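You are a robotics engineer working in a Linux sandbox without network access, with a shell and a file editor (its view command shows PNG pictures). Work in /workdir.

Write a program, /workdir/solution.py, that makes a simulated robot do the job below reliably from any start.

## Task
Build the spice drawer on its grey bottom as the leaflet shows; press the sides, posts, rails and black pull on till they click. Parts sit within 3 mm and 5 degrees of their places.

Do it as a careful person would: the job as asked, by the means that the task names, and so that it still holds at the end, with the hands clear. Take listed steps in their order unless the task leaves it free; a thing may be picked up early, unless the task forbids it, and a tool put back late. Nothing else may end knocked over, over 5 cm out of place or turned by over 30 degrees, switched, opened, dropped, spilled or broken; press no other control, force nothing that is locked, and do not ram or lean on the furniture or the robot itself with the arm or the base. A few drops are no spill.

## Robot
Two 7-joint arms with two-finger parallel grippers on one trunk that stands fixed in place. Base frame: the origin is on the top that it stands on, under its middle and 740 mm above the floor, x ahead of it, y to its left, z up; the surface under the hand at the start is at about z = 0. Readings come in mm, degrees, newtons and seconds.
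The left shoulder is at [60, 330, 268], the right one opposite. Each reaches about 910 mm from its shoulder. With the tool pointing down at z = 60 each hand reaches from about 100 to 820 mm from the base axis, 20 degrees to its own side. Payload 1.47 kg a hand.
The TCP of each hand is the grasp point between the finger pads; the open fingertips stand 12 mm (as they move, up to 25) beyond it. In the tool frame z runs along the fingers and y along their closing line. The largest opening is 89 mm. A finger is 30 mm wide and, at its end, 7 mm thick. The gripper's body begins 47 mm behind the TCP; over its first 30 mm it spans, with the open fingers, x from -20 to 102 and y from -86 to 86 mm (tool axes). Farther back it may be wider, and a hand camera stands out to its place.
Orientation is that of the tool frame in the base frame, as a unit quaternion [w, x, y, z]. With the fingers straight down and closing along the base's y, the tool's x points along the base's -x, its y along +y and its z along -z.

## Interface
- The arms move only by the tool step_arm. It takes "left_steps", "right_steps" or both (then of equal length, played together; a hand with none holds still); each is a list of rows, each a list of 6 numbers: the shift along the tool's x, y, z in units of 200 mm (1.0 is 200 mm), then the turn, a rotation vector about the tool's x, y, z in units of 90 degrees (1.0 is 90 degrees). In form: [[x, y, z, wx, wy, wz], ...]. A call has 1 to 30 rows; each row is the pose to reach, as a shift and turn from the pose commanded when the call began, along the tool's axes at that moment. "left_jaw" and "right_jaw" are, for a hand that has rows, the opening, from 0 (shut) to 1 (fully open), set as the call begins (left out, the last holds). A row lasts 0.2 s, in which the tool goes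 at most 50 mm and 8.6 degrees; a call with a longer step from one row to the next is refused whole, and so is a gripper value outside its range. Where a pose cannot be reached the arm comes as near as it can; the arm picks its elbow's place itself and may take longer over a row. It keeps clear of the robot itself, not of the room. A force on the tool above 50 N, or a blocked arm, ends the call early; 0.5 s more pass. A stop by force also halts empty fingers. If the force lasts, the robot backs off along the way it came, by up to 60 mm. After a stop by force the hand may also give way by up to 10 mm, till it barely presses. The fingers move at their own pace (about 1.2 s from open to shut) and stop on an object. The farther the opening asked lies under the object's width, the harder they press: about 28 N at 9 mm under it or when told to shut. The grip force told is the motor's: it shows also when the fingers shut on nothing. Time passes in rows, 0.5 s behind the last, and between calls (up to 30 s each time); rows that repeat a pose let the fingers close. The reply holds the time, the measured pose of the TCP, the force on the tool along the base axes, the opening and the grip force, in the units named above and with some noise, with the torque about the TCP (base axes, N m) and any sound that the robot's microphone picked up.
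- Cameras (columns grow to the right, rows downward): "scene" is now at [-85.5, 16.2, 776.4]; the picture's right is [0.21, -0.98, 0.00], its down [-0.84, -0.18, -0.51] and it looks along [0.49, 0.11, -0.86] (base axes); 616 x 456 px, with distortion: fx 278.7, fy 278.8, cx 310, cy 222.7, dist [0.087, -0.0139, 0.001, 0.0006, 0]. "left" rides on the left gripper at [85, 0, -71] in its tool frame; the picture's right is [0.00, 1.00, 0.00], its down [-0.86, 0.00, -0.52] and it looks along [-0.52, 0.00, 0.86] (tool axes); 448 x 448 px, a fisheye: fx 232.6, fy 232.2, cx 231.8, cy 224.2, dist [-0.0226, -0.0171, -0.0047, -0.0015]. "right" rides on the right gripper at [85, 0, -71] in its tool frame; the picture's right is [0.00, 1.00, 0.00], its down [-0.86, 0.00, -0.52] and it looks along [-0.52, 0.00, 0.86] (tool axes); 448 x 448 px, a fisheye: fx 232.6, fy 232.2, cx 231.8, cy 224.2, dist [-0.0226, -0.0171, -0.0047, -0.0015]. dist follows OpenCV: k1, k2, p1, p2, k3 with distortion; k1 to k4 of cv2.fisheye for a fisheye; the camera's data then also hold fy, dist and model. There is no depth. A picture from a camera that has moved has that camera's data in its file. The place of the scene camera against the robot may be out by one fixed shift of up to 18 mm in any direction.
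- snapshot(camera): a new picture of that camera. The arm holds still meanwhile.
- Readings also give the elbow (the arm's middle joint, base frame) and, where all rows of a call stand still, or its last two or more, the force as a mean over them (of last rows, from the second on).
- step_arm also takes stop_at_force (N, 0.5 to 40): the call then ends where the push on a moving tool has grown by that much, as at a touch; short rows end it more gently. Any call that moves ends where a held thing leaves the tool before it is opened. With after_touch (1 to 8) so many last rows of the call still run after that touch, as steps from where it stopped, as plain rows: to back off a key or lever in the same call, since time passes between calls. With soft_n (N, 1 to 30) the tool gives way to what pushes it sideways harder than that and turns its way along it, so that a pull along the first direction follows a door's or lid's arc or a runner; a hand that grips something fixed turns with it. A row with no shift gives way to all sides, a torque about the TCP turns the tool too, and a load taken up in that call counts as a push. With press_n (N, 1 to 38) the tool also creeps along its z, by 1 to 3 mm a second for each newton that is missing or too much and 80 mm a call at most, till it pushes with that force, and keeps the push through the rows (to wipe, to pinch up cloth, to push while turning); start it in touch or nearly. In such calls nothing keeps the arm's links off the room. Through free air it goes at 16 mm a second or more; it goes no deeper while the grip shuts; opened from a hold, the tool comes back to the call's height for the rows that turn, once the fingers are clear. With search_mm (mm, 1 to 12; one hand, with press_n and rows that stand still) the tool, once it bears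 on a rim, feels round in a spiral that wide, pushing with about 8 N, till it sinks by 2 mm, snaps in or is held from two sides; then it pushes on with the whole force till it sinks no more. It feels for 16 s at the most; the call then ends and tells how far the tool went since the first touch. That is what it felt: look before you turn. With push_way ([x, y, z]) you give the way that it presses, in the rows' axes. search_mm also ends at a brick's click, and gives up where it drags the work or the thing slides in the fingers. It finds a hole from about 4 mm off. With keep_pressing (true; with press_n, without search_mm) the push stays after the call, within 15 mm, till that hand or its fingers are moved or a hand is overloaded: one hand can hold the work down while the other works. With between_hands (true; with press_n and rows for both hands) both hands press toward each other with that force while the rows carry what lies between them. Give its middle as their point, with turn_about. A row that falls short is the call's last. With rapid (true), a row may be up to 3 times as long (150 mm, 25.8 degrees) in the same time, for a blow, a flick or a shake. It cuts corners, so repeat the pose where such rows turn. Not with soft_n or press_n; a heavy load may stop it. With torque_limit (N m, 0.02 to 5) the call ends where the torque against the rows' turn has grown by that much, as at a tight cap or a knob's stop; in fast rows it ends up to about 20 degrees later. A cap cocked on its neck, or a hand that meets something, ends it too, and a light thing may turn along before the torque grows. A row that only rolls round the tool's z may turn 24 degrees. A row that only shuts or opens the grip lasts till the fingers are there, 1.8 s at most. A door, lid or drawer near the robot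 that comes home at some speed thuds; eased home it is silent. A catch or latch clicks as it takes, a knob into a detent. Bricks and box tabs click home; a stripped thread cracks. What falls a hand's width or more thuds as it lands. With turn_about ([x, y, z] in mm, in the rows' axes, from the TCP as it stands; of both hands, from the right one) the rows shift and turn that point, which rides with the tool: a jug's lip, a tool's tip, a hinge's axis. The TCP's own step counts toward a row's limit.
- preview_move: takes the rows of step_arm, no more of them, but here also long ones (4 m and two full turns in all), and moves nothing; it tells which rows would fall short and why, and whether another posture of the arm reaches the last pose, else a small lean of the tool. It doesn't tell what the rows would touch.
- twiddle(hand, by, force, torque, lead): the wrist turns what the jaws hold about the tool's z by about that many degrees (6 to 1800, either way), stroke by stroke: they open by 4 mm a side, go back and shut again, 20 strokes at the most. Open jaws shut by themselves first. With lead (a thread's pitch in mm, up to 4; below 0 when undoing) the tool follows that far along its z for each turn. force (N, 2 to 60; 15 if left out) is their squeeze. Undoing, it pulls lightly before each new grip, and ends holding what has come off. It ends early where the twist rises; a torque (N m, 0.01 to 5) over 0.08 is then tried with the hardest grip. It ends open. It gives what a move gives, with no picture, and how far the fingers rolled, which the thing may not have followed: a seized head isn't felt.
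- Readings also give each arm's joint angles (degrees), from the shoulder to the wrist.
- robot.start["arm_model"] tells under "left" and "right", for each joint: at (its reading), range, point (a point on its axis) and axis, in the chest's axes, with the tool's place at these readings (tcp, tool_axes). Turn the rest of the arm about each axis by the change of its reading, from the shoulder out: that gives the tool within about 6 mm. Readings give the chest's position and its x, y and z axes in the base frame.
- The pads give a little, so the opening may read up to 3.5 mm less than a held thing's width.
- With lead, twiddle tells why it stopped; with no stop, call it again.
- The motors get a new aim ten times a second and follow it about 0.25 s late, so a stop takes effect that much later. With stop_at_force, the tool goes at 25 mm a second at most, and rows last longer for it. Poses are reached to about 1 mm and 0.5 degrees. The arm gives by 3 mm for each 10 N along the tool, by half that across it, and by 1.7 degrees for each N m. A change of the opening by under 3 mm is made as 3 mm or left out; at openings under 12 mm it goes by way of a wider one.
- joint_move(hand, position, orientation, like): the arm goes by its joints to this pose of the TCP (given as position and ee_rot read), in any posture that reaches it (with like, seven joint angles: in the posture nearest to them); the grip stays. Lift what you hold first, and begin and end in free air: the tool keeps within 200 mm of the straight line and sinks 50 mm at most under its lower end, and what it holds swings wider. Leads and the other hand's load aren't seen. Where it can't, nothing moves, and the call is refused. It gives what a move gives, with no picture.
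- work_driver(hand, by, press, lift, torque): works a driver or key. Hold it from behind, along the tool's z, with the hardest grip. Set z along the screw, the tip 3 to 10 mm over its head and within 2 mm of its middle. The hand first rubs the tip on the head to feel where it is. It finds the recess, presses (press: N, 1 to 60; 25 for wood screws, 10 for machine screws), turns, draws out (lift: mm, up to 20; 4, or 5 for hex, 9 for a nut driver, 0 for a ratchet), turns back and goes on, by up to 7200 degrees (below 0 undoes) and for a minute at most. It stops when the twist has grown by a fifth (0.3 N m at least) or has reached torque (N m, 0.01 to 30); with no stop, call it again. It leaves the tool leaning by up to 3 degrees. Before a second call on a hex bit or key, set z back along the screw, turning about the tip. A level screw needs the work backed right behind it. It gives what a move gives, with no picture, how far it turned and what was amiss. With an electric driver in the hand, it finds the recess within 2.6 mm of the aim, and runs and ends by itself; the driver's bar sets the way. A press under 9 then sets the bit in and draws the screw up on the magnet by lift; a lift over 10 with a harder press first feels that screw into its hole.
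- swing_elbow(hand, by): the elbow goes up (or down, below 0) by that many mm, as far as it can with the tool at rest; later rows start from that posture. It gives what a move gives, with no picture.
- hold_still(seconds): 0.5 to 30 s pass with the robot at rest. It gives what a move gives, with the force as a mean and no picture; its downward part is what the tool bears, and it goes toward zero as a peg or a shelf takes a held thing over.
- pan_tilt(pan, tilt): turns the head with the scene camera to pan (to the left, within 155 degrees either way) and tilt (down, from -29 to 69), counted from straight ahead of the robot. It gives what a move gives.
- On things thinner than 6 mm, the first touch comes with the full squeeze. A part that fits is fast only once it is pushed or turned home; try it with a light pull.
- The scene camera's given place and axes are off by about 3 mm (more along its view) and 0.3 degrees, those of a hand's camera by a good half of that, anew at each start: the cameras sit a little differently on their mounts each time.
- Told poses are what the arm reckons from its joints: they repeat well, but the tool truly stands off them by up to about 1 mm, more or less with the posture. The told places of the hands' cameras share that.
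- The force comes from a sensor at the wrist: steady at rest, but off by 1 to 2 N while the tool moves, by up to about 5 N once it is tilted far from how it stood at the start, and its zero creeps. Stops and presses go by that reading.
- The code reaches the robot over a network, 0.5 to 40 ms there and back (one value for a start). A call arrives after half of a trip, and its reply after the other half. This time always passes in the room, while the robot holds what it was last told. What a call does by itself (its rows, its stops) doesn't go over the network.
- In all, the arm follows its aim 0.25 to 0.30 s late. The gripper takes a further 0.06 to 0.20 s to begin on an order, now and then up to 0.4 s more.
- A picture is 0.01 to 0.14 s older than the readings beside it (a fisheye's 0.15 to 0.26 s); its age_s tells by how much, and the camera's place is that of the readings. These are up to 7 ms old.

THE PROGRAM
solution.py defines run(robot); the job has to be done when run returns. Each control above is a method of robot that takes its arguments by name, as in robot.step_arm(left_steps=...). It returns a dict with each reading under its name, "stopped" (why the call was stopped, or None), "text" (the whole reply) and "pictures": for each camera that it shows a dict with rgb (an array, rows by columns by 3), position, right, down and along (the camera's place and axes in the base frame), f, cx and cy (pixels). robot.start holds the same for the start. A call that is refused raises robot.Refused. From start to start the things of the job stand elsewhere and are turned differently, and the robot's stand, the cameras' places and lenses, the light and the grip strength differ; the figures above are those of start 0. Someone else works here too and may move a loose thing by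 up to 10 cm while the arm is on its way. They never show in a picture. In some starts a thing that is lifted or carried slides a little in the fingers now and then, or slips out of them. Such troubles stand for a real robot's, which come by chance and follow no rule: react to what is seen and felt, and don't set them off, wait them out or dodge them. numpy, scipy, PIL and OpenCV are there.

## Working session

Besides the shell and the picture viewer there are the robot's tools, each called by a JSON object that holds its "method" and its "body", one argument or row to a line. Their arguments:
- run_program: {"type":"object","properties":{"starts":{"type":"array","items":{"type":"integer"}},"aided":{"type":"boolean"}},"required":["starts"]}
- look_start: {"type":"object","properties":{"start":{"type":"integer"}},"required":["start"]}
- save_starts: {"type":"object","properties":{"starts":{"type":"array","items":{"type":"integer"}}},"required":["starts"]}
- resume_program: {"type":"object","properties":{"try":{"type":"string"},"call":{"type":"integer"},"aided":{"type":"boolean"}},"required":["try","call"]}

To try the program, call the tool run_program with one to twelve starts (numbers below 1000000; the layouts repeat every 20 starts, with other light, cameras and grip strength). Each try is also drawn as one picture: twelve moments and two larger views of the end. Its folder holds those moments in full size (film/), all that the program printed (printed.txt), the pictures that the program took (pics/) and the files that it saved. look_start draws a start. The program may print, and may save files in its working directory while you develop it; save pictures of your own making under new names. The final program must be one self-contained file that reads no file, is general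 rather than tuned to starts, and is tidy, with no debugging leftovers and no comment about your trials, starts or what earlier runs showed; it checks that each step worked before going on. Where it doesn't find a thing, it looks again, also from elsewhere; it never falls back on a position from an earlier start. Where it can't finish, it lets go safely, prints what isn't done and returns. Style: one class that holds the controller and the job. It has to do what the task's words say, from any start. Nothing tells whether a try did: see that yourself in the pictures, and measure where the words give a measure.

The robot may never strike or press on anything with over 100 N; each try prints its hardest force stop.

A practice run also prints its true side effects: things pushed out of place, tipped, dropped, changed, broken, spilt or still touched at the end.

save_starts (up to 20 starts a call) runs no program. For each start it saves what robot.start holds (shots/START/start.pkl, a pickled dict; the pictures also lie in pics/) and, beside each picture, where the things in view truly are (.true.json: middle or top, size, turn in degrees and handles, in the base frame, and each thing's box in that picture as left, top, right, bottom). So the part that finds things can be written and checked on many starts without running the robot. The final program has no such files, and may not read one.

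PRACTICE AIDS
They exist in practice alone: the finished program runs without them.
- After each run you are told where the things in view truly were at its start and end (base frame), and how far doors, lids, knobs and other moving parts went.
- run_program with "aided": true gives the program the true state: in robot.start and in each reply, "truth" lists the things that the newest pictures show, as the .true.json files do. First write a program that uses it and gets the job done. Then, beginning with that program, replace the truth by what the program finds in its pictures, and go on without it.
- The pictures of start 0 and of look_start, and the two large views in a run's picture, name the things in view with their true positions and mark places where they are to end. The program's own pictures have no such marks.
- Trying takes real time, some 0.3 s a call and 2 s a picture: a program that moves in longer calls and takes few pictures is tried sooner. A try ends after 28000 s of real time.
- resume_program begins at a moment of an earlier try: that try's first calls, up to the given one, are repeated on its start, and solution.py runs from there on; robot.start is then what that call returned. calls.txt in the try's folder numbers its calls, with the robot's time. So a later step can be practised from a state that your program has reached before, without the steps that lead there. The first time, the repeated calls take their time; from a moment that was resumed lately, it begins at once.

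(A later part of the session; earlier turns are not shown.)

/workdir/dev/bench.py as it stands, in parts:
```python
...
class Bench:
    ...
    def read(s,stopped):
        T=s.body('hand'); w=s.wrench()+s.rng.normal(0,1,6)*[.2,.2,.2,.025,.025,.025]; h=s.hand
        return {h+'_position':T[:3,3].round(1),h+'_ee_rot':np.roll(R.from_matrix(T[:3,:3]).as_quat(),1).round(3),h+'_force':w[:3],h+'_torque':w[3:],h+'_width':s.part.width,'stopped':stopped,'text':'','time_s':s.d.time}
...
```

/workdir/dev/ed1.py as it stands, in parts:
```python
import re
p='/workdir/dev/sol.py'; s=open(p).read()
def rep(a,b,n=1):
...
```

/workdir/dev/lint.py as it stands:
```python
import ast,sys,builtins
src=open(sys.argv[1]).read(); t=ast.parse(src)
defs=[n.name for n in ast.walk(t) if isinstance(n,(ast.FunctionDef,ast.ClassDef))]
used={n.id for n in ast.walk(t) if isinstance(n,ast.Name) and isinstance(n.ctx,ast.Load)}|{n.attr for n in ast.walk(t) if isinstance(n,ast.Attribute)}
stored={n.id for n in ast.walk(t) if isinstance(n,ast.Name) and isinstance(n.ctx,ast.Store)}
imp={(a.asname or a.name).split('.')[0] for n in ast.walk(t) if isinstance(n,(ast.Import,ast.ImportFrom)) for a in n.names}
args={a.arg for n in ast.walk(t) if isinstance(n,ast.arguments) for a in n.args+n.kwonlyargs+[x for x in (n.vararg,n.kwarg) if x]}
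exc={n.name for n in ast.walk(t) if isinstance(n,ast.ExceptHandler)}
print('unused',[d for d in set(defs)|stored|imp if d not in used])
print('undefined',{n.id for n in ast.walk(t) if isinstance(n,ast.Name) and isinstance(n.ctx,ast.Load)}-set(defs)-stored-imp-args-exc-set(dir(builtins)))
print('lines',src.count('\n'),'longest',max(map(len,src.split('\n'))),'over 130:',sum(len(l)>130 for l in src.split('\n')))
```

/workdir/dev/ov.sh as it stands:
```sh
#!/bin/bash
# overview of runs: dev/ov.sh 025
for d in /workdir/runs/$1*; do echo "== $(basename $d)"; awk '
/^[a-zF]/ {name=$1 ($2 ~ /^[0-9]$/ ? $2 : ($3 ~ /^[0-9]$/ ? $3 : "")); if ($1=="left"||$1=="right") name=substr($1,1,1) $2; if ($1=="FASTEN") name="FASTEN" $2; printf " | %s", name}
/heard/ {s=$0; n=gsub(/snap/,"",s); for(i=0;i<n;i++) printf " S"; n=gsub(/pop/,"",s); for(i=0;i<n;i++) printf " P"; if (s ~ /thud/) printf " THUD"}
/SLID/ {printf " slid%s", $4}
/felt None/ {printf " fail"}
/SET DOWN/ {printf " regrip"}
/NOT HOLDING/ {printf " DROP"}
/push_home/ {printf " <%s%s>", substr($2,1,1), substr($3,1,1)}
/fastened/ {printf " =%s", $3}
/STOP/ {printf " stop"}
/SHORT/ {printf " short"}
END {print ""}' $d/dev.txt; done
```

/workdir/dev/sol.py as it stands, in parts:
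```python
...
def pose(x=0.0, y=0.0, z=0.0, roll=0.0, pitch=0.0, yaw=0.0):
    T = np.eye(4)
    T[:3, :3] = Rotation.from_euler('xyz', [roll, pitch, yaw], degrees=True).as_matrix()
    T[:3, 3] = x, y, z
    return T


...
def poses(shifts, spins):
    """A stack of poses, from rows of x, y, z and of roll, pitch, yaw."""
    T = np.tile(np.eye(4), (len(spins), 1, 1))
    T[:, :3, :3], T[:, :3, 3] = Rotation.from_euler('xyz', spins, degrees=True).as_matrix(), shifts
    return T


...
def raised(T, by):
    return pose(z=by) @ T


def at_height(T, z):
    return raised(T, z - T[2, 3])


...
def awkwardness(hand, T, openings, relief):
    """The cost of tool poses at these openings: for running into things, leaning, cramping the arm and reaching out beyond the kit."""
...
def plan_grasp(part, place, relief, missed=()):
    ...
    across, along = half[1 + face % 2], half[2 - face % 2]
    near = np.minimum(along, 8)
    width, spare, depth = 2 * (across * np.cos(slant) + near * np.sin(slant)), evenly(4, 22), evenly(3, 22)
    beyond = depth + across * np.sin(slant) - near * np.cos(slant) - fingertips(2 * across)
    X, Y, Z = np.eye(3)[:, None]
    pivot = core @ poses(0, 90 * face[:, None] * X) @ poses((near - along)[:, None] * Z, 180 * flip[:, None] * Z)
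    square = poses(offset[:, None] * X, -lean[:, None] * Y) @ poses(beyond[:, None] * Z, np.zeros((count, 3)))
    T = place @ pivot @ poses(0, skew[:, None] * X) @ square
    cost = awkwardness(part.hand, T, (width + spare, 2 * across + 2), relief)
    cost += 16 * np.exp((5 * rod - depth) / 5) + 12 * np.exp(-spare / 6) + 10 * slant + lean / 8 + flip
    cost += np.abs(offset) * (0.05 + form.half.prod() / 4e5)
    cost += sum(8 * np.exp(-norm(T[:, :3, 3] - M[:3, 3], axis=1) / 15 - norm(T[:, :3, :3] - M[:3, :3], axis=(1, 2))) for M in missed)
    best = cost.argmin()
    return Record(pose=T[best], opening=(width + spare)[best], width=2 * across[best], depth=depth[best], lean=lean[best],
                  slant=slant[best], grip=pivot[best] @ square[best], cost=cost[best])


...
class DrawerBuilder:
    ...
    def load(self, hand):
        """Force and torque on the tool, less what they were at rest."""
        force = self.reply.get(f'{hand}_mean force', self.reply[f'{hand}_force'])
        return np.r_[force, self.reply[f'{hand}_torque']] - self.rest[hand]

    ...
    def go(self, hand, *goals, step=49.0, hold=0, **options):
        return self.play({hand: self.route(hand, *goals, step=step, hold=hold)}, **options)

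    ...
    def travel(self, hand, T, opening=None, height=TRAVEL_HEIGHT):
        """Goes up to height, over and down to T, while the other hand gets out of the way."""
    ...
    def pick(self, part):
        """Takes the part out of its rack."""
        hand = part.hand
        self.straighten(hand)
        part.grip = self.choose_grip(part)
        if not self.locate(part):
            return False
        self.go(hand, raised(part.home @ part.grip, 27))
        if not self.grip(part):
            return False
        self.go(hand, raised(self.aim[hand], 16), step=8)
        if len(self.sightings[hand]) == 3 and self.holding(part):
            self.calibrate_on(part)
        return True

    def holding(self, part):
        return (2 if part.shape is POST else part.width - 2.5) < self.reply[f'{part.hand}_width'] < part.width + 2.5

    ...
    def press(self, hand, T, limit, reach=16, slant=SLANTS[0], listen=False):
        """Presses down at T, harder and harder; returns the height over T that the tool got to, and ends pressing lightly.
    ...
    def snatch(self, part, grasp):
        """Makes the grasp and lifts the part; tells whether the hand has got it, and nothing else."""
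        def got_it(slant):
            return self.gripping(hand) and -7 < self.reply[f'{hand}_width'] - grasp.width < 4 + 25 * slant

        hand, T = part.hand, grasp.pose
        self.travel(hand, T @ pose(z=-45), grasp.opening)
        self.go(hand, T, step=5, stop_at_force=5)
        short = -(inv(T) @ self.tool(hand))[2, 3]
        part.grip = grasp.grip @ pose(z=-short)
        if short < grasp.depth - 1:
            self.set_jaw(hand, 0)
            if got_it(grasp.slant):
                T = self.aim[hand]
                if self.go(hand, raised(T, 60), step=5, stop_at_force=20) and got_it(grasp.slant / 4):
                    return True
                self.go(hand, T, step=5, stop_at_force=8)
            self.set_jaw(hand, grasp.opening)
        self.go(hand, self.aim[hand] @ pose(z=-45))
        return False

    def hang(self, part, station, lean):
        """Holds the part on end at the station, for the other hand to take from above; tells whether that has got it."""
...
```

```bash
cd /workdir; ls runs/038_start65 runs/038_start160; cat runs/038_start65/printed.txt; sed -n '/^walnut divider 3/,/^post 1/p' runs/038_start65/dev.txt | grep -v " g[0-9]" | cut -c1-170 | head -60; sed -n '/^left rail/,/^right rail/p' runs/038_start172/dev.txt | cut -c1-150 | head -90
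```

```text
runs/038_start160:
calls.txt
dev.txt
film
film.png
pics
printed.txt
rec.pkl
solution.py

runs/038_start65:
calls.txt
dev.txt
film
film.png
pics
printed.txt
rec.pkl
solution.py
The drawer is built.
walnut divider 3 394.3 #356
   straightened [-17. -36.  -1. 141.  -0.  76. -17.]
   fit locate [-0.07  0.12 -0.08  0.    0.    0.18] 0.77 50
      STOP stopped in row 5 (right hand): the held thing left the tool; the commanded pose is now the measured one
   NOT HOLDING in travel 0.0
   NOT HOLDING in present 0.0
   NOT HOLDING in fit_part 0.0
  R retrieve walnut divider 3 #365
  R orbit #376 [   0. -282.  169.]
  R   found [ -13. -311.   15.    5.   -1.    0.] share 0.45 err [0.6 1.1 7.7] tilt 0
  R orbit #386 [ -13. -311.  110.]
  R   found [ -13. -312.    8.   -0.    0.  180.] share 0.50 err [0.6 0.2 1.4] tilt 0
  R   found [ -13. -312.   13.    4.   -0.    0.] share 0.38 err [ 0.4 -0.4  6.2] tilt 0
  R orbit #396 [  40. -372.  169.]
  R   found [ -14. -312.    8.    0.    0.    0.] share 0.52 err [0.3 0.2 1. ] tilt 0
  R orbit #406 [ -14. -312.  103.]
  R   found [ -13. -312.    8.   -0.   -0.    0.] share 0.52 err [0.4 0.2 1.1] tilt 0
  R   found [ -14. -312.    8.   -0.   -0.  180.] share 0.53 err [0.2 0.1 1.2] tilt 0
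  R retrieved False 119 s
FASTEN 0 527.0 #406
   push_home left side (14,) 0
     #408 press [ 0.6  1.  -0.9] [-0.2  0.2  0.5]
     #409 press [ 0.   0.7 -4.1] [-0.5 -0.1  0.5]
     #410 press [-0.1  0.7 -5.9] [-0.9  0.3  0.5]
     #411 press [ 0.3  0.7 -6. ] [-3.1  0.8  5.6]
      heard snap 565.2
     #412 press [ 0.2  0.8 -5.9] [-2.8  0.4 13.2]
   push_home right side (14,) 0
     #417 press [ 0.6 -0.6 -1.3] [-0.7 -0.3  0.5]
     #418 press [ 0.4 -0.8 -3.8] [-0.7 -0.2  0.4]
     #419 press [ 0.6 -0.7 -4.5] [-1.7 -1.4  3.3]
     #420 press [ 0.5 -0.8 -4.5] [-1.  -1.3 10.4]
      heard snap 579.0
     #421 press [ 0.5 -0.7 -4.5] [-2.8 -3.  15.4]
      heard pop 580.0
     #425 press [-0.1 -0.1 -1.3] [-0.8  0.2  0.5]
     #426 press [ 0.1 -0.3 -4. ] [-0.4  0.2  0.6]
     #427 press [ 0.4 -0.1 -4.8] [-0.4 -0.3  3.1]
     #428 press [ 0.3 -0.2 -4.8] [0.2 0.1 8.5]
      heard snap 588.8
     #429 press [ 0.3 -0.1 -4.8] [ 0.2 -0.8 13.1]
      heard pop 591.0
     #433 press [-0.4  0.3 -1.8] [-0.3 -0.1  0.9]
     #434 press [-0.1 -0.7 -3.9] [-0.6 -0.2  0.6]
      heard snap 596.4
     #435 press [-0.1 -0.6 -4.7] [-2.2 -2.5  5.9]
   fastened True 2
   straightened [-17. -37.  -1. 141.  -0.  76. -17.]
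   fit locate [ 0.15 -0.15 -0.11  0.    0.    0.13] 0.74 50
   TRUE walnut divider [ -0.2   0.5 -29. ] tilt 5
   fit see_drawer [ 0.01 -0.05 -0.08 -0.03  0.02 -0.05] 0.86 369
   fit see_drawer [ 0.01  0.09 -0.14  0.    0.    0.03] 0.90 159
     #456 insert err [ 0.14  0.14  0.22 -0.   -0.16  0.01] [0.  0.1 0.1]
      heard pop 629.0
      STOP stopped in row 3 (right hand): the force on the tool changed by as much as was asked; the commanded pose now lies on the row's line, as far along as the tool g
   felt None grip [29.44 -0.   -9.22 -0.    2.01 -0.  ]
   SET DOWN #473
   SLID by touch 11.3 #481
     #483 press [ 0.1 -0.1 -1.8] [-0.2 -0.1  0.8]
     #484 press [-0.9 -0.3 -4. ] [-0.1 -0.5  0.3]
left rail 621.1 #578
   fit locate [-0.69  0.1   0.21  0.    0.   -0.09] 0.84 46
   TRUE gallery rail [ 0.3  0.3 -6.1] tilt 0
   fit see_drawer [ 0.34  0.2  -1.07  0.01  0.   -0.19] 0.84 356
   fit see_drawer [-0.03  0.1   0.    0.    0.   -0.01] 0.83 23
     #595 insert err [ 0.47  0.34  0.35 -0.11  0.    0.12] [-0.1  0.   0.1]
     #597 press [-0.3  0.4  1.3] [-5.7 -0.2  7.1]
     #598 press [-1.1 -0.1  0.4] [-0.1 -2.   7. ]
     #599 press [-1.1 -0.1  0.3] [-3.8 -2.  11.5]
   felt None grip [ 0.48  0.    3.29 -0.    0.    0.  ]
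   TRUE gallery rail [ 0.2 -0.6 -6.2] tilt 0
   fit see_drawer [ 0.01 -0.16 -1.13  0.02 -0.01  0.03] 0.82 351
   fit see_drawer [-0.05  0.1   0.    0.    0.   -0.02] 0.82 21
     #613 insert err [ 0.06 -0.56 -0.11  0.23 -0.11  0.21] [-0.1  0.1  0.2]
     #615 press [ 1.  -0.2  1.3] [-1.  -0.1  5.1]
     #616 press [ 1.  -0.2  1.3] [ 0.6 -0.9 10.4]
   felt None grip [ 0.48  0.    3.29 -0.    0.    0.  ]
   SET DOWN #619
     #629 insert err [ 0.45 -0.23 -0.08  0.11  0.34  0.07] [-0.1  0.2  0.2]
     #631 press [-0.   0.3 -1.9] [ 0.1 -0.3 -0.1]
     #632 press [ 0.3  0.5 -3.6] [ 0.1 -0.3 -0.3]
     #633 press [ 0.1  0.4 -5.7] [ 0.5 -0.3 -0.2]
      STOP stopped in row 2 (left hand): the force on the tool changed by as much as was asked; the commanded pose now lies on the row's line, as far 
  R retrieve left rail #636
  R orbit #647 [-17. 252. 169.]
  R   found [-16. 253.   2.  79.  -0.  -0.] share 0.57 err [ 1.2  0.6 -0.9] tilt 0
  R orbit #657 [-16. 253.  69.]
  R   found [-16. 253.   2.  -1.  -0.  -0.] share 0.60 err [ 0.8  1.1 -1. ] tilt 0
  R   found [-16. 253.   2.  -2.  -0.  -0.] share 0.60 err [ 0.9  1.  -1. ] tilt 0
  R retrieved False 36 s
FASTEN 6 712.0 #657
   fastened True 6
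   fit locate [-1.25  1.1   0.25  0.    0.   -0.07] 0.87 46
   TRUE gallery rail [ 0.6  0.4 -6.7] tilt 0
   fit see_drawer [ 0.05  0.21 -1.26  0.02  0.   -0.08] 0.83 355
   fit see_drawer [-0.08  0.1  -0.    0.    0.   -0.02] 0.82 23
     #674 insert err [ 0.23 -0.07  0.06  0.11 -0.11 -0.06] [ 0.1  0.  -0.1]
     #676 press [ 0.1 -0.5  1.4] [-2.8 -0.1  8.4]
     #677 press [ 0.  -0.5  1.4] [ 2.5 -0.3  8. ]
     #678 press [ 0.  -0.4  1.4] [ 1.1 -0.4 10.5]
     #681 press [-0.3  0.1  1.3] [-3.5 -0.5  8.2]
     #682 press [-0.3  0.   1.3] [-0.2  2.1  8.8]
     #683 press [-0.3  0.   1.3] [-0.1  1.9  8.7]
     #684 press [-0.3  0.   1.3] [-0.1 -0.9 10.5]
     #687 press [ 0.3 -0.3  1.4] [-3.6 -0.3  8.6]
     #688 press [ 0.  -0.2  1.4] [ 2.7 -0.5  5.9]
     #689 press [-0.1 -0.1  1.4] [-0.9 -0.9 12.8]
     #692 press [ 0.  -0.4  1.5] [-3.5  0.   8.2]
     #693 press [ 0.  -0.4  1.5] [ 1.6 -0.4  7.7]
     #694 press [ 0.  -0.4  1.5] [ 0.6 -0.6 10.1]
     #697 press [0.5 0.  0.7] [-3.5 -0.8  4.6]
     #698 press [-0.3 -0.2 -3.4] [ 3.1 -1.5  2.1]
     #699 press [-0.5 -0.3 -5.3] [ 0.8 -2.4  5.5]
     #700 press [-0.4 -0.3 -5.4] [-1.6 -2.6  9.4]
   felt [-1.38 -0.29  0.    0.    0.    0.  ] grip [-0.09  0.    3.95 -0.    0.    0.  ]
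     #703 press [ 0.  -0.1  1.2] [-3.  -0.4  6.2]
     #704 press [-0.1  0.   1.1] [-2.3 -1.  13.1]
     #705 press [-0.1  0.   1. ] [-2.8 -2.7 18.9]
   push_home left rail (45,) 0
     #710 press [ 0.4  0.4 -2. ] [-0.4  0.1  0.2]
     #711 press [ 0.   0.2 -3.2] [-0.8  0.1  2.2]
     #712 press [ 0.   0.  -3.3] [-0.2  1.6  7.8]
     #713 press [ 0.  -0.1 -3.4] [-2.6 -0.4 14.3]
      heard snap 797.8
     #714 press [-0.2 -0.1 -4.7] [ 0.2 -1.7 19.4]
right rail 800.1 #716
```

```bash
cd /workdir; cp dev/sol.py dev/sol_v9.py; cat > dev/ed2.py <<'EOF'
import re
p='/workdir/dev/sol.py'; s=open(p).read()
def rep(a,b):
    global s
    assert s.count(a)==1,(s.count(a),a)
    s=s.replace(a,b)
rep('''    cost = awkwardness(part.hand, T, (width + spare, 2 * across + 2), relief)
''','''    before = T @ poses(-(depth + 4)[:, None] * Z, np.zeros((count, 3)))
    cost = np.maximum(awkwardness(part.hand, T, (width + spare, 2 * across + 2), relief),
                      awkwardness(part.hand, before, [width + spare], relief))
''')
rep('''    return Record(pose=T[best], opening=(width + spare)[best], width=2 * across[best], depth=depth[best], lean=lean[best],
                  slant=slant[best], grip=pivot[best] @ square[best], cost=cost[best])''',
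'''    return Record(pose=T[best], before=before[best], opening=(width + spare)[best], width=2 * across[best], depth=depth[best],
                  lean=lean[best], slant=slant[best], grip=pivot[best] @ square[best], cost=cost[best])''')
rep('''        hand, T = part.hand, grasp.pose
        self.travel(hand, T @ pose(z=-45), grasp.opening)
        self.go(hand, T, step=5, stop_at_force=5)
''','''        hand, T, above = part.hand, grasp.pose, raised(grasp.before, 40)
        self.travel(hand, above, grasp.opening)
        self.go(hand, grasp.before, T, step=5, stop_at_force=5)
''')
rep('''        self.go(hand, self.aim[hand] @ pose(z=-45))
        return False

    def hang''','''        self.go(hand, self.aim[hand] @ pose(z=min(0, short - grasp.depth - 4)), above)
        return False

    def hang''')
rep('''        hand = part.hand
        for rub in gate.rubs:
            T = seat @ pose(*rub, gate.height) @ part.grip
            self.go(hand, raised(self.aim[hand], max(0, T[2, 3] + 1.5 - self.aim[hand][2, 3])), raised(T, 1.5))
            if norm(self.load(hand)[:3]) > 4 or not self.holding(part):
                break
            if self.press(hand, T, 10, reach=0.75 * gate.height) < -0.62 * gate.height:
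                return''','''        hand, height = part.hand, 0
        for rub in gate.rubs:
            T = seat @ pose(*rub, gate.height) @ part.grip
            over = raised(T, 1.5 + np.clip(height, 0, 3))
            self.go(hand, at_height(self.aim[hand], max(over[2, 3], self.aim[hand][2, 3])), over)
            if norm(self.load(hand)[:3]) > 4 or not self.holding(part):
                break
            height = self.press(hand, T, 10, reach=0.75 * gate.height)
            if height < -0.62 * gate.height:
                return''')
open(p,'w').write(s)
EOF
python dev/ed2.py; python dev/lint.py dev/sol.py; awk 'length>130 {print NR": "length}' dev/sol.py | tr '\n' ' '; echo; bash dev/ov.sh 035_start55; ls -d runs/*start28; cat runs/035_start55/printed.txt
```

```text
unused ['__init__', '_']
undefined set()
lines 1344 longest 147 over 130: 18
117: 131 146: 131 214: 135 215: 134 216: 136 222: 147 362: 132 373: 131 502: 135 507: 140 546: 133 556: 138 562: 140 617: 133 687: 135 733: 136 1027: 132 1109: 146 
== 035_start55
 | plan | lside DROP DROP regrip stop | FASTEN0 =0 S | rside S | FASTEN2 =2 | back P S | front DROP DROP regrip slid8.5 stop | FASTEN2 =2 P stop fail S regrip slid4.6 | FASTEN2 =2 P S | oak1 | oak2 slid15.7 | oak3 | walnut1 P S P P | walnut2 | walnut3 DROP DROP THUD stop short regrip stop | FASTEN0 <ls> S P <rs> <ls> <rs> <ls> <rs> <ls> <rs> <ls> <rs> =0 slid7.5 stop fail regrip | FASTEN0 <ls> <rs> <ls> <rs> <ls> <rs> <ls> <rs> <ls> <rs> =0 slid8.6 stop fail regrip | FASTEN0 <ls> <rs> <ls> <rs> <ls> <rs> <ls> <rs> <ls> <rs> =0 slid7.9 stop fail regrip | FASTEN0 <ls> <rs> <ls> <rs> <ls> <rs> <ls> <rs> <ls> <rs> =0 | post1 slid9.9 <p1> <p1> stop stop stop stop stop stop stop stop
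runs/018_start28
runs/024_start28
Stopped: the post 1 cannot be picked up.
Not done: post 1, post 2, post 3, post 4, left rail, right rail, pull
```

```bash
cd /workdir; sed -n '/^walnut divider 1/,/^walnut divider 3/p' runs/035_start55/dev.txt | cut -c1-150 | head -120
```

```text
walnut divider 1 651.5 #474
   fit locate [ 0.03 -0.1  -0.05  0.    0.    0.09] 0.90 50
   TRUE walnut divider [  1.   -1.7 -28. ] tilt 4
   fit see_drawer [-0.21 -0.28  0.62  0.06  0.01  0.16] 0.89 294
   fit see_drawer [ 0.05 -0.01  0.05  0.    0.    0.03] 0.89 169
     #491 insert err [ 0.14 -0.14  0.19  0.    0.    0.06] [-0.1 -0.3  0. ]
     #492 g56 aim -3.0  0.0  0.0  6.0 -1.1 | is -3.1  0.6  0.2  6.1  0.2 | F  1.3  0.4  0.1 -0.2  0.3
      heard pop 671.8
     #493 g56 aim -2.7  0.1  0.0  6.0 -3.3 | is -3.4 -0.9 -0.6  6.1 -2.5 | F  0.2 -0.0  0.1 -0.1  0.1
      heard snap 672.5
     #494 g56 aim -2.6  0.1  0.0  6.0 -5.5 | is -2.6  0.0 -0.3  5.8 -4.7 | F -0.4  0.0  0.2 -0.3  0.3
      heard pop 673.3
     #495 g56 aim  0.1  0.1  0.0 -1.1 -5.5 | is -0.6  0.6  0.3 -1.2 -5.2 | F -1.1  0.0 -0.0 -0.1  0.4
     #496 g56 aim -0.2  0.1  0.0 -3.3 -5.5 | is -0.2  0.6  0.2 -3.0 -5.3 | F -0.5 -0.0  0.0 -0.0  0.4
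     #497 g56 aim -0.3  0.1  0.0 -5.5 -5.5 | is -0.2 -0.0 -0.4 -6.1 -5.1 | F  0.1  0.5  0.4  0.2  0.2
     #499 g45 aim  0.0  0.0  0.0 -1.1 -1.1 | is -0.4 -0.2 -0.3 -1.2 -0.7 | F -0.1  0.1  0.4 -0.1  0.4
     #500 g45 aim -0.0  0.0  0.0 -3.3 -3.3 | is -0.5  0.0 -0.1 -3.6 -3.1 | F -0.4  0.0  0.1 -0.6  0.6
     #501 g45 aim -0.1  0.0  0.0 -5.5 -5.5 | is -0.2  0.0 -0.1 -6.0 -5.5 | F -0.2  0.1  0.2 -0.1  0.1
      heard pop 679.1
     #503 g22.5 aim  0.0  0.0  0.0 -1.1 -1.1 | is -1.0  0.3  0.1  0.2  0.0 | F -2.4  0.1 -0.0  1.1 -0.1
     #504 g22.5 aim -0.6  0.0  0.0 -3.3 -3.3 | is -1.2  0.2 -0.0 -3.1 -3.1 | F -1.5 -0.0  0.3  0.6 -0.1
     #505 g22.5 aim -1.0  0.0  0.0 -5.5 -5.5 | is -1.2  0.4  0.2 -5.7 -5.6 | F -1.0  0.1  0.1  0.2  0.0
   felt [-1.68  0.18  0.    0.    0.    0.  ] grip [29.21  0.   -8.15 -0.    0.    0.  ]
     #508 press [0.1 0.9 1.5] [-1.  -3.8  6.8]
   fit see_drawer [ 0.18  0.31 -0.01  0.02 -0.01  0.17] 0.74 261
   fit see_drawer [-0.07  0.    0.02  0.    0.    0.02] 0.68 156
   fit check [-0.21  0.03 -0.47 -0.   -0.02 -0.17] 0.88 50
walnut divider 2 688.4 #513
   straightened [-16. -36.  -1. 141.  -1.  76. -17.]
   fit locate [ 0.29 -0.15  0.03  0.    0.    0.1 ] 0.79 50
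   TRUE walnut divider [  1.4  -1.3 -22.3] tilt 0
   fit see_drawer [-0.7   0.26  0.62  0.04 -0.04  0.09] 0.79 349
   fit see_drawer [0.06 0.02 0.02 0.   0.   0.03] 0.71 168
     #532 insert err [ 0.27  0.25  0.39 -0.16  0.   -0.2 ] [0.2 0.  0. ]
     #533 g56 aim -3.0  0.0  0.0  6.0 -1.1 | is -3.3  0.3 -0.5  5.2 -1.3 | F  0.2 -0.0 -0.1  0.2 -0.1
     #534 g56 aim -3.0  0.0  0.0  6.0 -3.3 | is -3.3  0.9  0.1  5.7 -3.2 | F -0.0 -0.0 -0.2  0.0  0.1
     #535 g56 aim -3.0  0.0  0.0  6.0 -5.5 | is -2.9  0.8  0.0  5.7 -5.4 | F -0.0 -0.2 -0.3  0.1  0.2
     #536 g56 aim  0.1 -0.0 -0.1 -1.1 -5.5 | is  0.4  1.1 -0.0 -2.2 -5.4 | F  0.0 -0.0  0.0 -0.0 -0.1
     #537 g56 aim  0.1 -0.0 -0.1 -3.3 -5.5 | is  0.5  0.8  0.0 -3.4 -4.7 | F  0.2  0.0 -0.0  0.1 -0.2
     #538 g56 aim  0.2 -0.0 -0.1 -5.5 -5.5 | is  0.3  0.6 -0.2 -6.5 -5.2 | F  0.3  0.1 -0.1  0.2 -0.3
     #540 g45 aim  0.0  0.0  0.0 -1.1 -1.1 | is -0.1  0.5  0.1 -1.6 -0.9 | F -0.0  0.1 -0.2  0.1 -0.0
     #541 g45 aim -0.0  0.0  0.0 -3.3 -3.3 | is  0.1  0.6  0.2 -3.8 -3.1 | F  0.1  0.1 -0.2  0.1 -0.0
     #542 g45 aim  0.0  0.0  0.0 -5.5 -5.5 | is  0.1  0.4 -0.0 -6.0 -5.3 | F  0.2  0.1 -0.4  0.4 -0.1
     #544 g22.5 aim  0.0  0.0  0.0 -1.1 -1.1 | is -0.6  0.4  0.0 -1.3 -0.8 | F -0.7  0.1 -0.2  0.5 -0.3
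     #545 g22.5 aim -0.2  0.0  0.0 -3.3 -3.3 | is -0.7  0.4  0.0 -2.6 -2.1 | F -1.3  0.1 -0.1  0.4  1.8
     #546 g22.5 aim -0.5  0.8  0.8 -1.1 -1.1 | is -0.3  1.1  0.8 -2.4 -1.7 | F -1.2  0.1 -0.0 -0.5  0.0
     #547 g22.5 aim -0.8  0.8  0.8 -2.2 -2.2 | is -0.3  1.2  0.9 -1.8 -1.4 | F -0.5  0.0 -0.3 -0.1  0.4
     #548 g22.5 aim -0.9  0.8  0.8 -3.3 -3.3 | is -0.6  1.3  1.0 -3.6 -3.2 | F -0.0 -0.0 -0.2 -0.0  0.0
     #549 g22.5 aim -0.9  0.8  0.8 -4.4 -4.4 | is -0.5  1.0  0.7 -5.0 -4.6 | F  0.0  0.0  0.0 -0.0 -0.1
     #550 g22.5 aim -0.9  0.8  0.8 -5.5 -5.5 | is -0.6  1.2  0.9 -6.2 -5.8 | F  0.2 -0.0 -0.0  0.3 -0.2
   felt [-0.8   0.72  0.    0.    0.   -0.05] grip [ 29.35  -0.   -10.24  -0.     0.41  -0.  ]
     #553 press [0.2 0.3 0.9] [-0.8 -1.5  4.9]
   fit see_drawer [ 0.78 -0.63  0.13 -0.    0.03 -0.1 ] 0.77 331
   fit see_drawer [-0.35 -0.04  0.04 -0.    0.    0.02] 0.75 172
   fit check [-0.33  0.61  0.2   0.    0.29 -0.07] 0.82 50
walnut divider 3 731.8 #557
```

```bash
cd /workdir; cat > dev/tr.py <<'EOF'
"""dev/tr.py RUN key [A B]: truth of matching things, where it changes"""
import pickle, sys, numpy as np
run, key = sys.argv[1:3]; A, B = (int(v) for v in sys.argv[3:5]) if len(sys.argv) > 3 else (0, 9999)
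f = open(f'/workdir/runs/{run}/rec.pkl', 'rb'); pickle.load(f); n = 0; last = None
while True:
    try: name, kw, out = pickle.load(f)
    except Exception: break
    n += 1
    if A <= n <= B and out.get('truth') and name == 'snapshot':
        s = '; '.join('%s %s t%s' % (t['name'][:9], np.round(t['centre']).astype(int).tolist(), t.get('tilt')) for t in out['truth'] if any(k in t['name'] for k in key.split(',')))
        if s != last: print(n, s)
        last = s
EOF
python dev/tr.py 035_start55 side,bottom,front,back 440 640
```

```text
443 drawer ba [441, 170, 59] t0; oak drawe [192, 170, 74] t1; left draw [323, 294, 54] t0; right dra [323, 46, 54] t0
513 drawer ba [441, 170, 59] t0; oak drawe [192, 169, 74] t1; left draw [323, 295, 54] t1; right dra [323, 45, 54] t1
557 drawer ba [441, 170, 59] t0; oak drawe [192, 169, 74] t1; left draw [323, 294, 54] t1; right dra [323, 45, 54] t1
619 drawer ba [441, 170, 59] t0; oak drawe [192, 169, 74] t1; left draw [323, 294, 54] t0; right dra [323, 46, 54] t0
```

```bash
cd /workdir; python dev/tr.py 035_start55 side,bottom,front,back 640 1200; sed -n '/^walnut divider 3/,/^post 1/p' runs/035_start55/dev.txt | grep -v " g[0-9]" | grep -v "R   found\|R orbit" | cut -c1-130 | head -70
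```

```text
640 drawer ba [441, 170, 59] t0; oak drawe [192, 169, 74] t1; left draw [323, 294, 54] t0; right dra [323, 46, 54] t0
660 drawer ba [441, 171, 59] t0; oak drawe [192, 171, 74] t1; left draw [323, 294, 54] t0; right dra [323, 46, 54] t0
836 drawer ba [443, 171, 59] t2; oak drawe [195, 174, 75] t2; left draw [325, 297, 60] t3; right dra [325, 48, 60] t2
963 drawer ba [443, 171, 59] t2; oak drawe [195, 174, 75] t2; left draw [325, 296, 60] t2; right dra [325, 48, 60] t2
walnut divider 3 731.8 #557
   straightened [-17. -37.  -0. 141.  -0.  76. -17.]
   fit locate [-0.05  0.12  0.01  0.    0.    0.1 ] 0.69 50
  R DROPPED walnut divider 3 #568 [ -3.  -6. -58.  -1.  -3.  -1.]
   NOT HOLDING in bring_in 88.8
   NOT HOLDING in fit_part 88.8
  R retrieve walnut divider 3 #568
  R grasp #589 cost 0.8 w 6 open 24 depth 21 lean 0 tilt 0
  R snatch True 6.0 short 0.1
  R hang True #601 6.0
  R   in hand [ 2.2  1.8  0.4 -9.8 -0.2  0. ] share 0.53
      heard thud 858.4
      STOP stopped in row 6 (left hand): the held thing left the tool; the commanded pose is now the measured one
  R take_over False #616 76.8 
  R   in hand [  63.1   -9.4    1.3 -177.    -1.6    9.5] share 0.20
  R take_over False #625 88.8 
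      SHORT ["left hand out of reach, approached as far as the arm can: row 12 (row 12: the arm would meet the robot's body; short
  R grasp #697 cost 7.7 w 45 open 65 depth 5 lean 0 tilt 3
  R snatch True 44.7 short 0.1
  R hang True #709 6.0
  R   in hand [-1.4  1.  -0.4  5.1 -0.3 -0.2] share 0.46
  R take_over True #726 6.0 reversed
   SET DOWN #728
     #738 insert err [-0.5   0.04  0.19 -0.11 -0.   -0.25] [ 0.1  0.1 -0.1]
     #740 press [-0.1 -0.1 -1.2] [ 0.1 -0.1  0.1]
     #741 press [ 0.2 -0.2 -3.9] [-0.1  0.1  0.1]
     #742 press [ 0.3 -0.2 -6.2] [0.1 0.  0.3]
     #743 press [-0.5 -0.7 -7.8] [0.1 0.5 0. ]
     #744 press [  0.2  -0.4 -10.5] [-0.1  0.2 -0.1]
      STOP stopped in row 2 (right hand): the force on the tool changed by as much as was asked; the commanded pose now lies on th
  R retrieved False 504 s
FASTEN 0 1252.7 #749
   push_home left side (14,) 0
     #751 press [ 0.7 -0.1 -1.6] [-0.2 -0.1  0.4]
     #752 press [-0.3 -0.4 -3.8] [-0.4  0.1  0.8]
     #753 press [ 0.3 -0.6 -5.2] [-1.8  0.5  3.7]
     #754 press [ 0.3 -0.5 -5.2] [-1.   0.9 11.1]
      heard snap 1260.6
     #755 press [ 0.3 -0.5 -5.2] [-3.1 -1.5 15.8]
      heard pop 1262.7
     #759 press [-0.4  0.4 -2.1] [-0.3 -0.2  0.7]
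     #760 press [-1.   0.  -4.2] [-0.4 -0.4  0.6]
     #761 press [ 0.1 -0.2 -4. ] [-2.2 -1.3  7.8]
     #762 press [-0.1 -0.1 -3.9] [ 0.6 -2.1 11.5]
     #763 press [-0.  -0.1 -4. ] [-0.7 -0.3 14. ]
   push_home right side (14,) 0
     #768 press [0.3 0.8 2. ] [-1.  -1.3  9.1]
     #769 press [0.2 0.7 1.9] [ 0.4  0.2 12.3]
     #770 press [0.3 0.7 1.9] [-0.1 -0.6 14.7]
   push_home left side (20,) 0
     #775 press [-0.   0.5  1.4] [-3.6  0.4  7.9]
     #776 press [-0.   0.2  1.3] [-3.2  0.8 15.8]
     #777 press [-0.   0.1  1.3] [-2.  -0.4 18.6]
     #778 press [ 0.1 -0.1  1.5] [-1.2  0.4 20.5]
   push_home right side (20,) 0
     #783 press [-0.5  0.8  1.8] [-2.  -2.1  7.8]
     #784 press [-0.4  1.1  1.7] [-1.8 -1.1 14.8]
     #785 press [-0.4  1.1  1.7] [-0.6 -0.1 20. ]
   push_home left side (14,) 0
     #790 press [-0.  -0.5  1.2] [-3.5  0.7  8.4]
     #791 press [-0.1 -0.7  1.2] [-0.9 -2.  12.6]
     #792 press [-0.2 -0.7  1.2] [-0.8 -1.5 12.5]
     #793 press [-0.1 -0.7  1.1] [-1.8 -1.4 15. ]
   push_home right side (14,) 0
     #798 press [0.2 0.7 1.8] [-1.  -0.9  6.8]
     #799 press [0.2 0.6 1.7] [-0.5 -1.1 14.6]
   push_home left side (32,) 0
     #804 press [-0.  -0.2  1.4] [-1.5  0.8  5.3]
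     #805 press [-0.  -0.8  1.1] [-1.5  0.3 12.9]
     #806 press [-0.  -1.   1.1] [ 0.1 -1.5 19.6]
```

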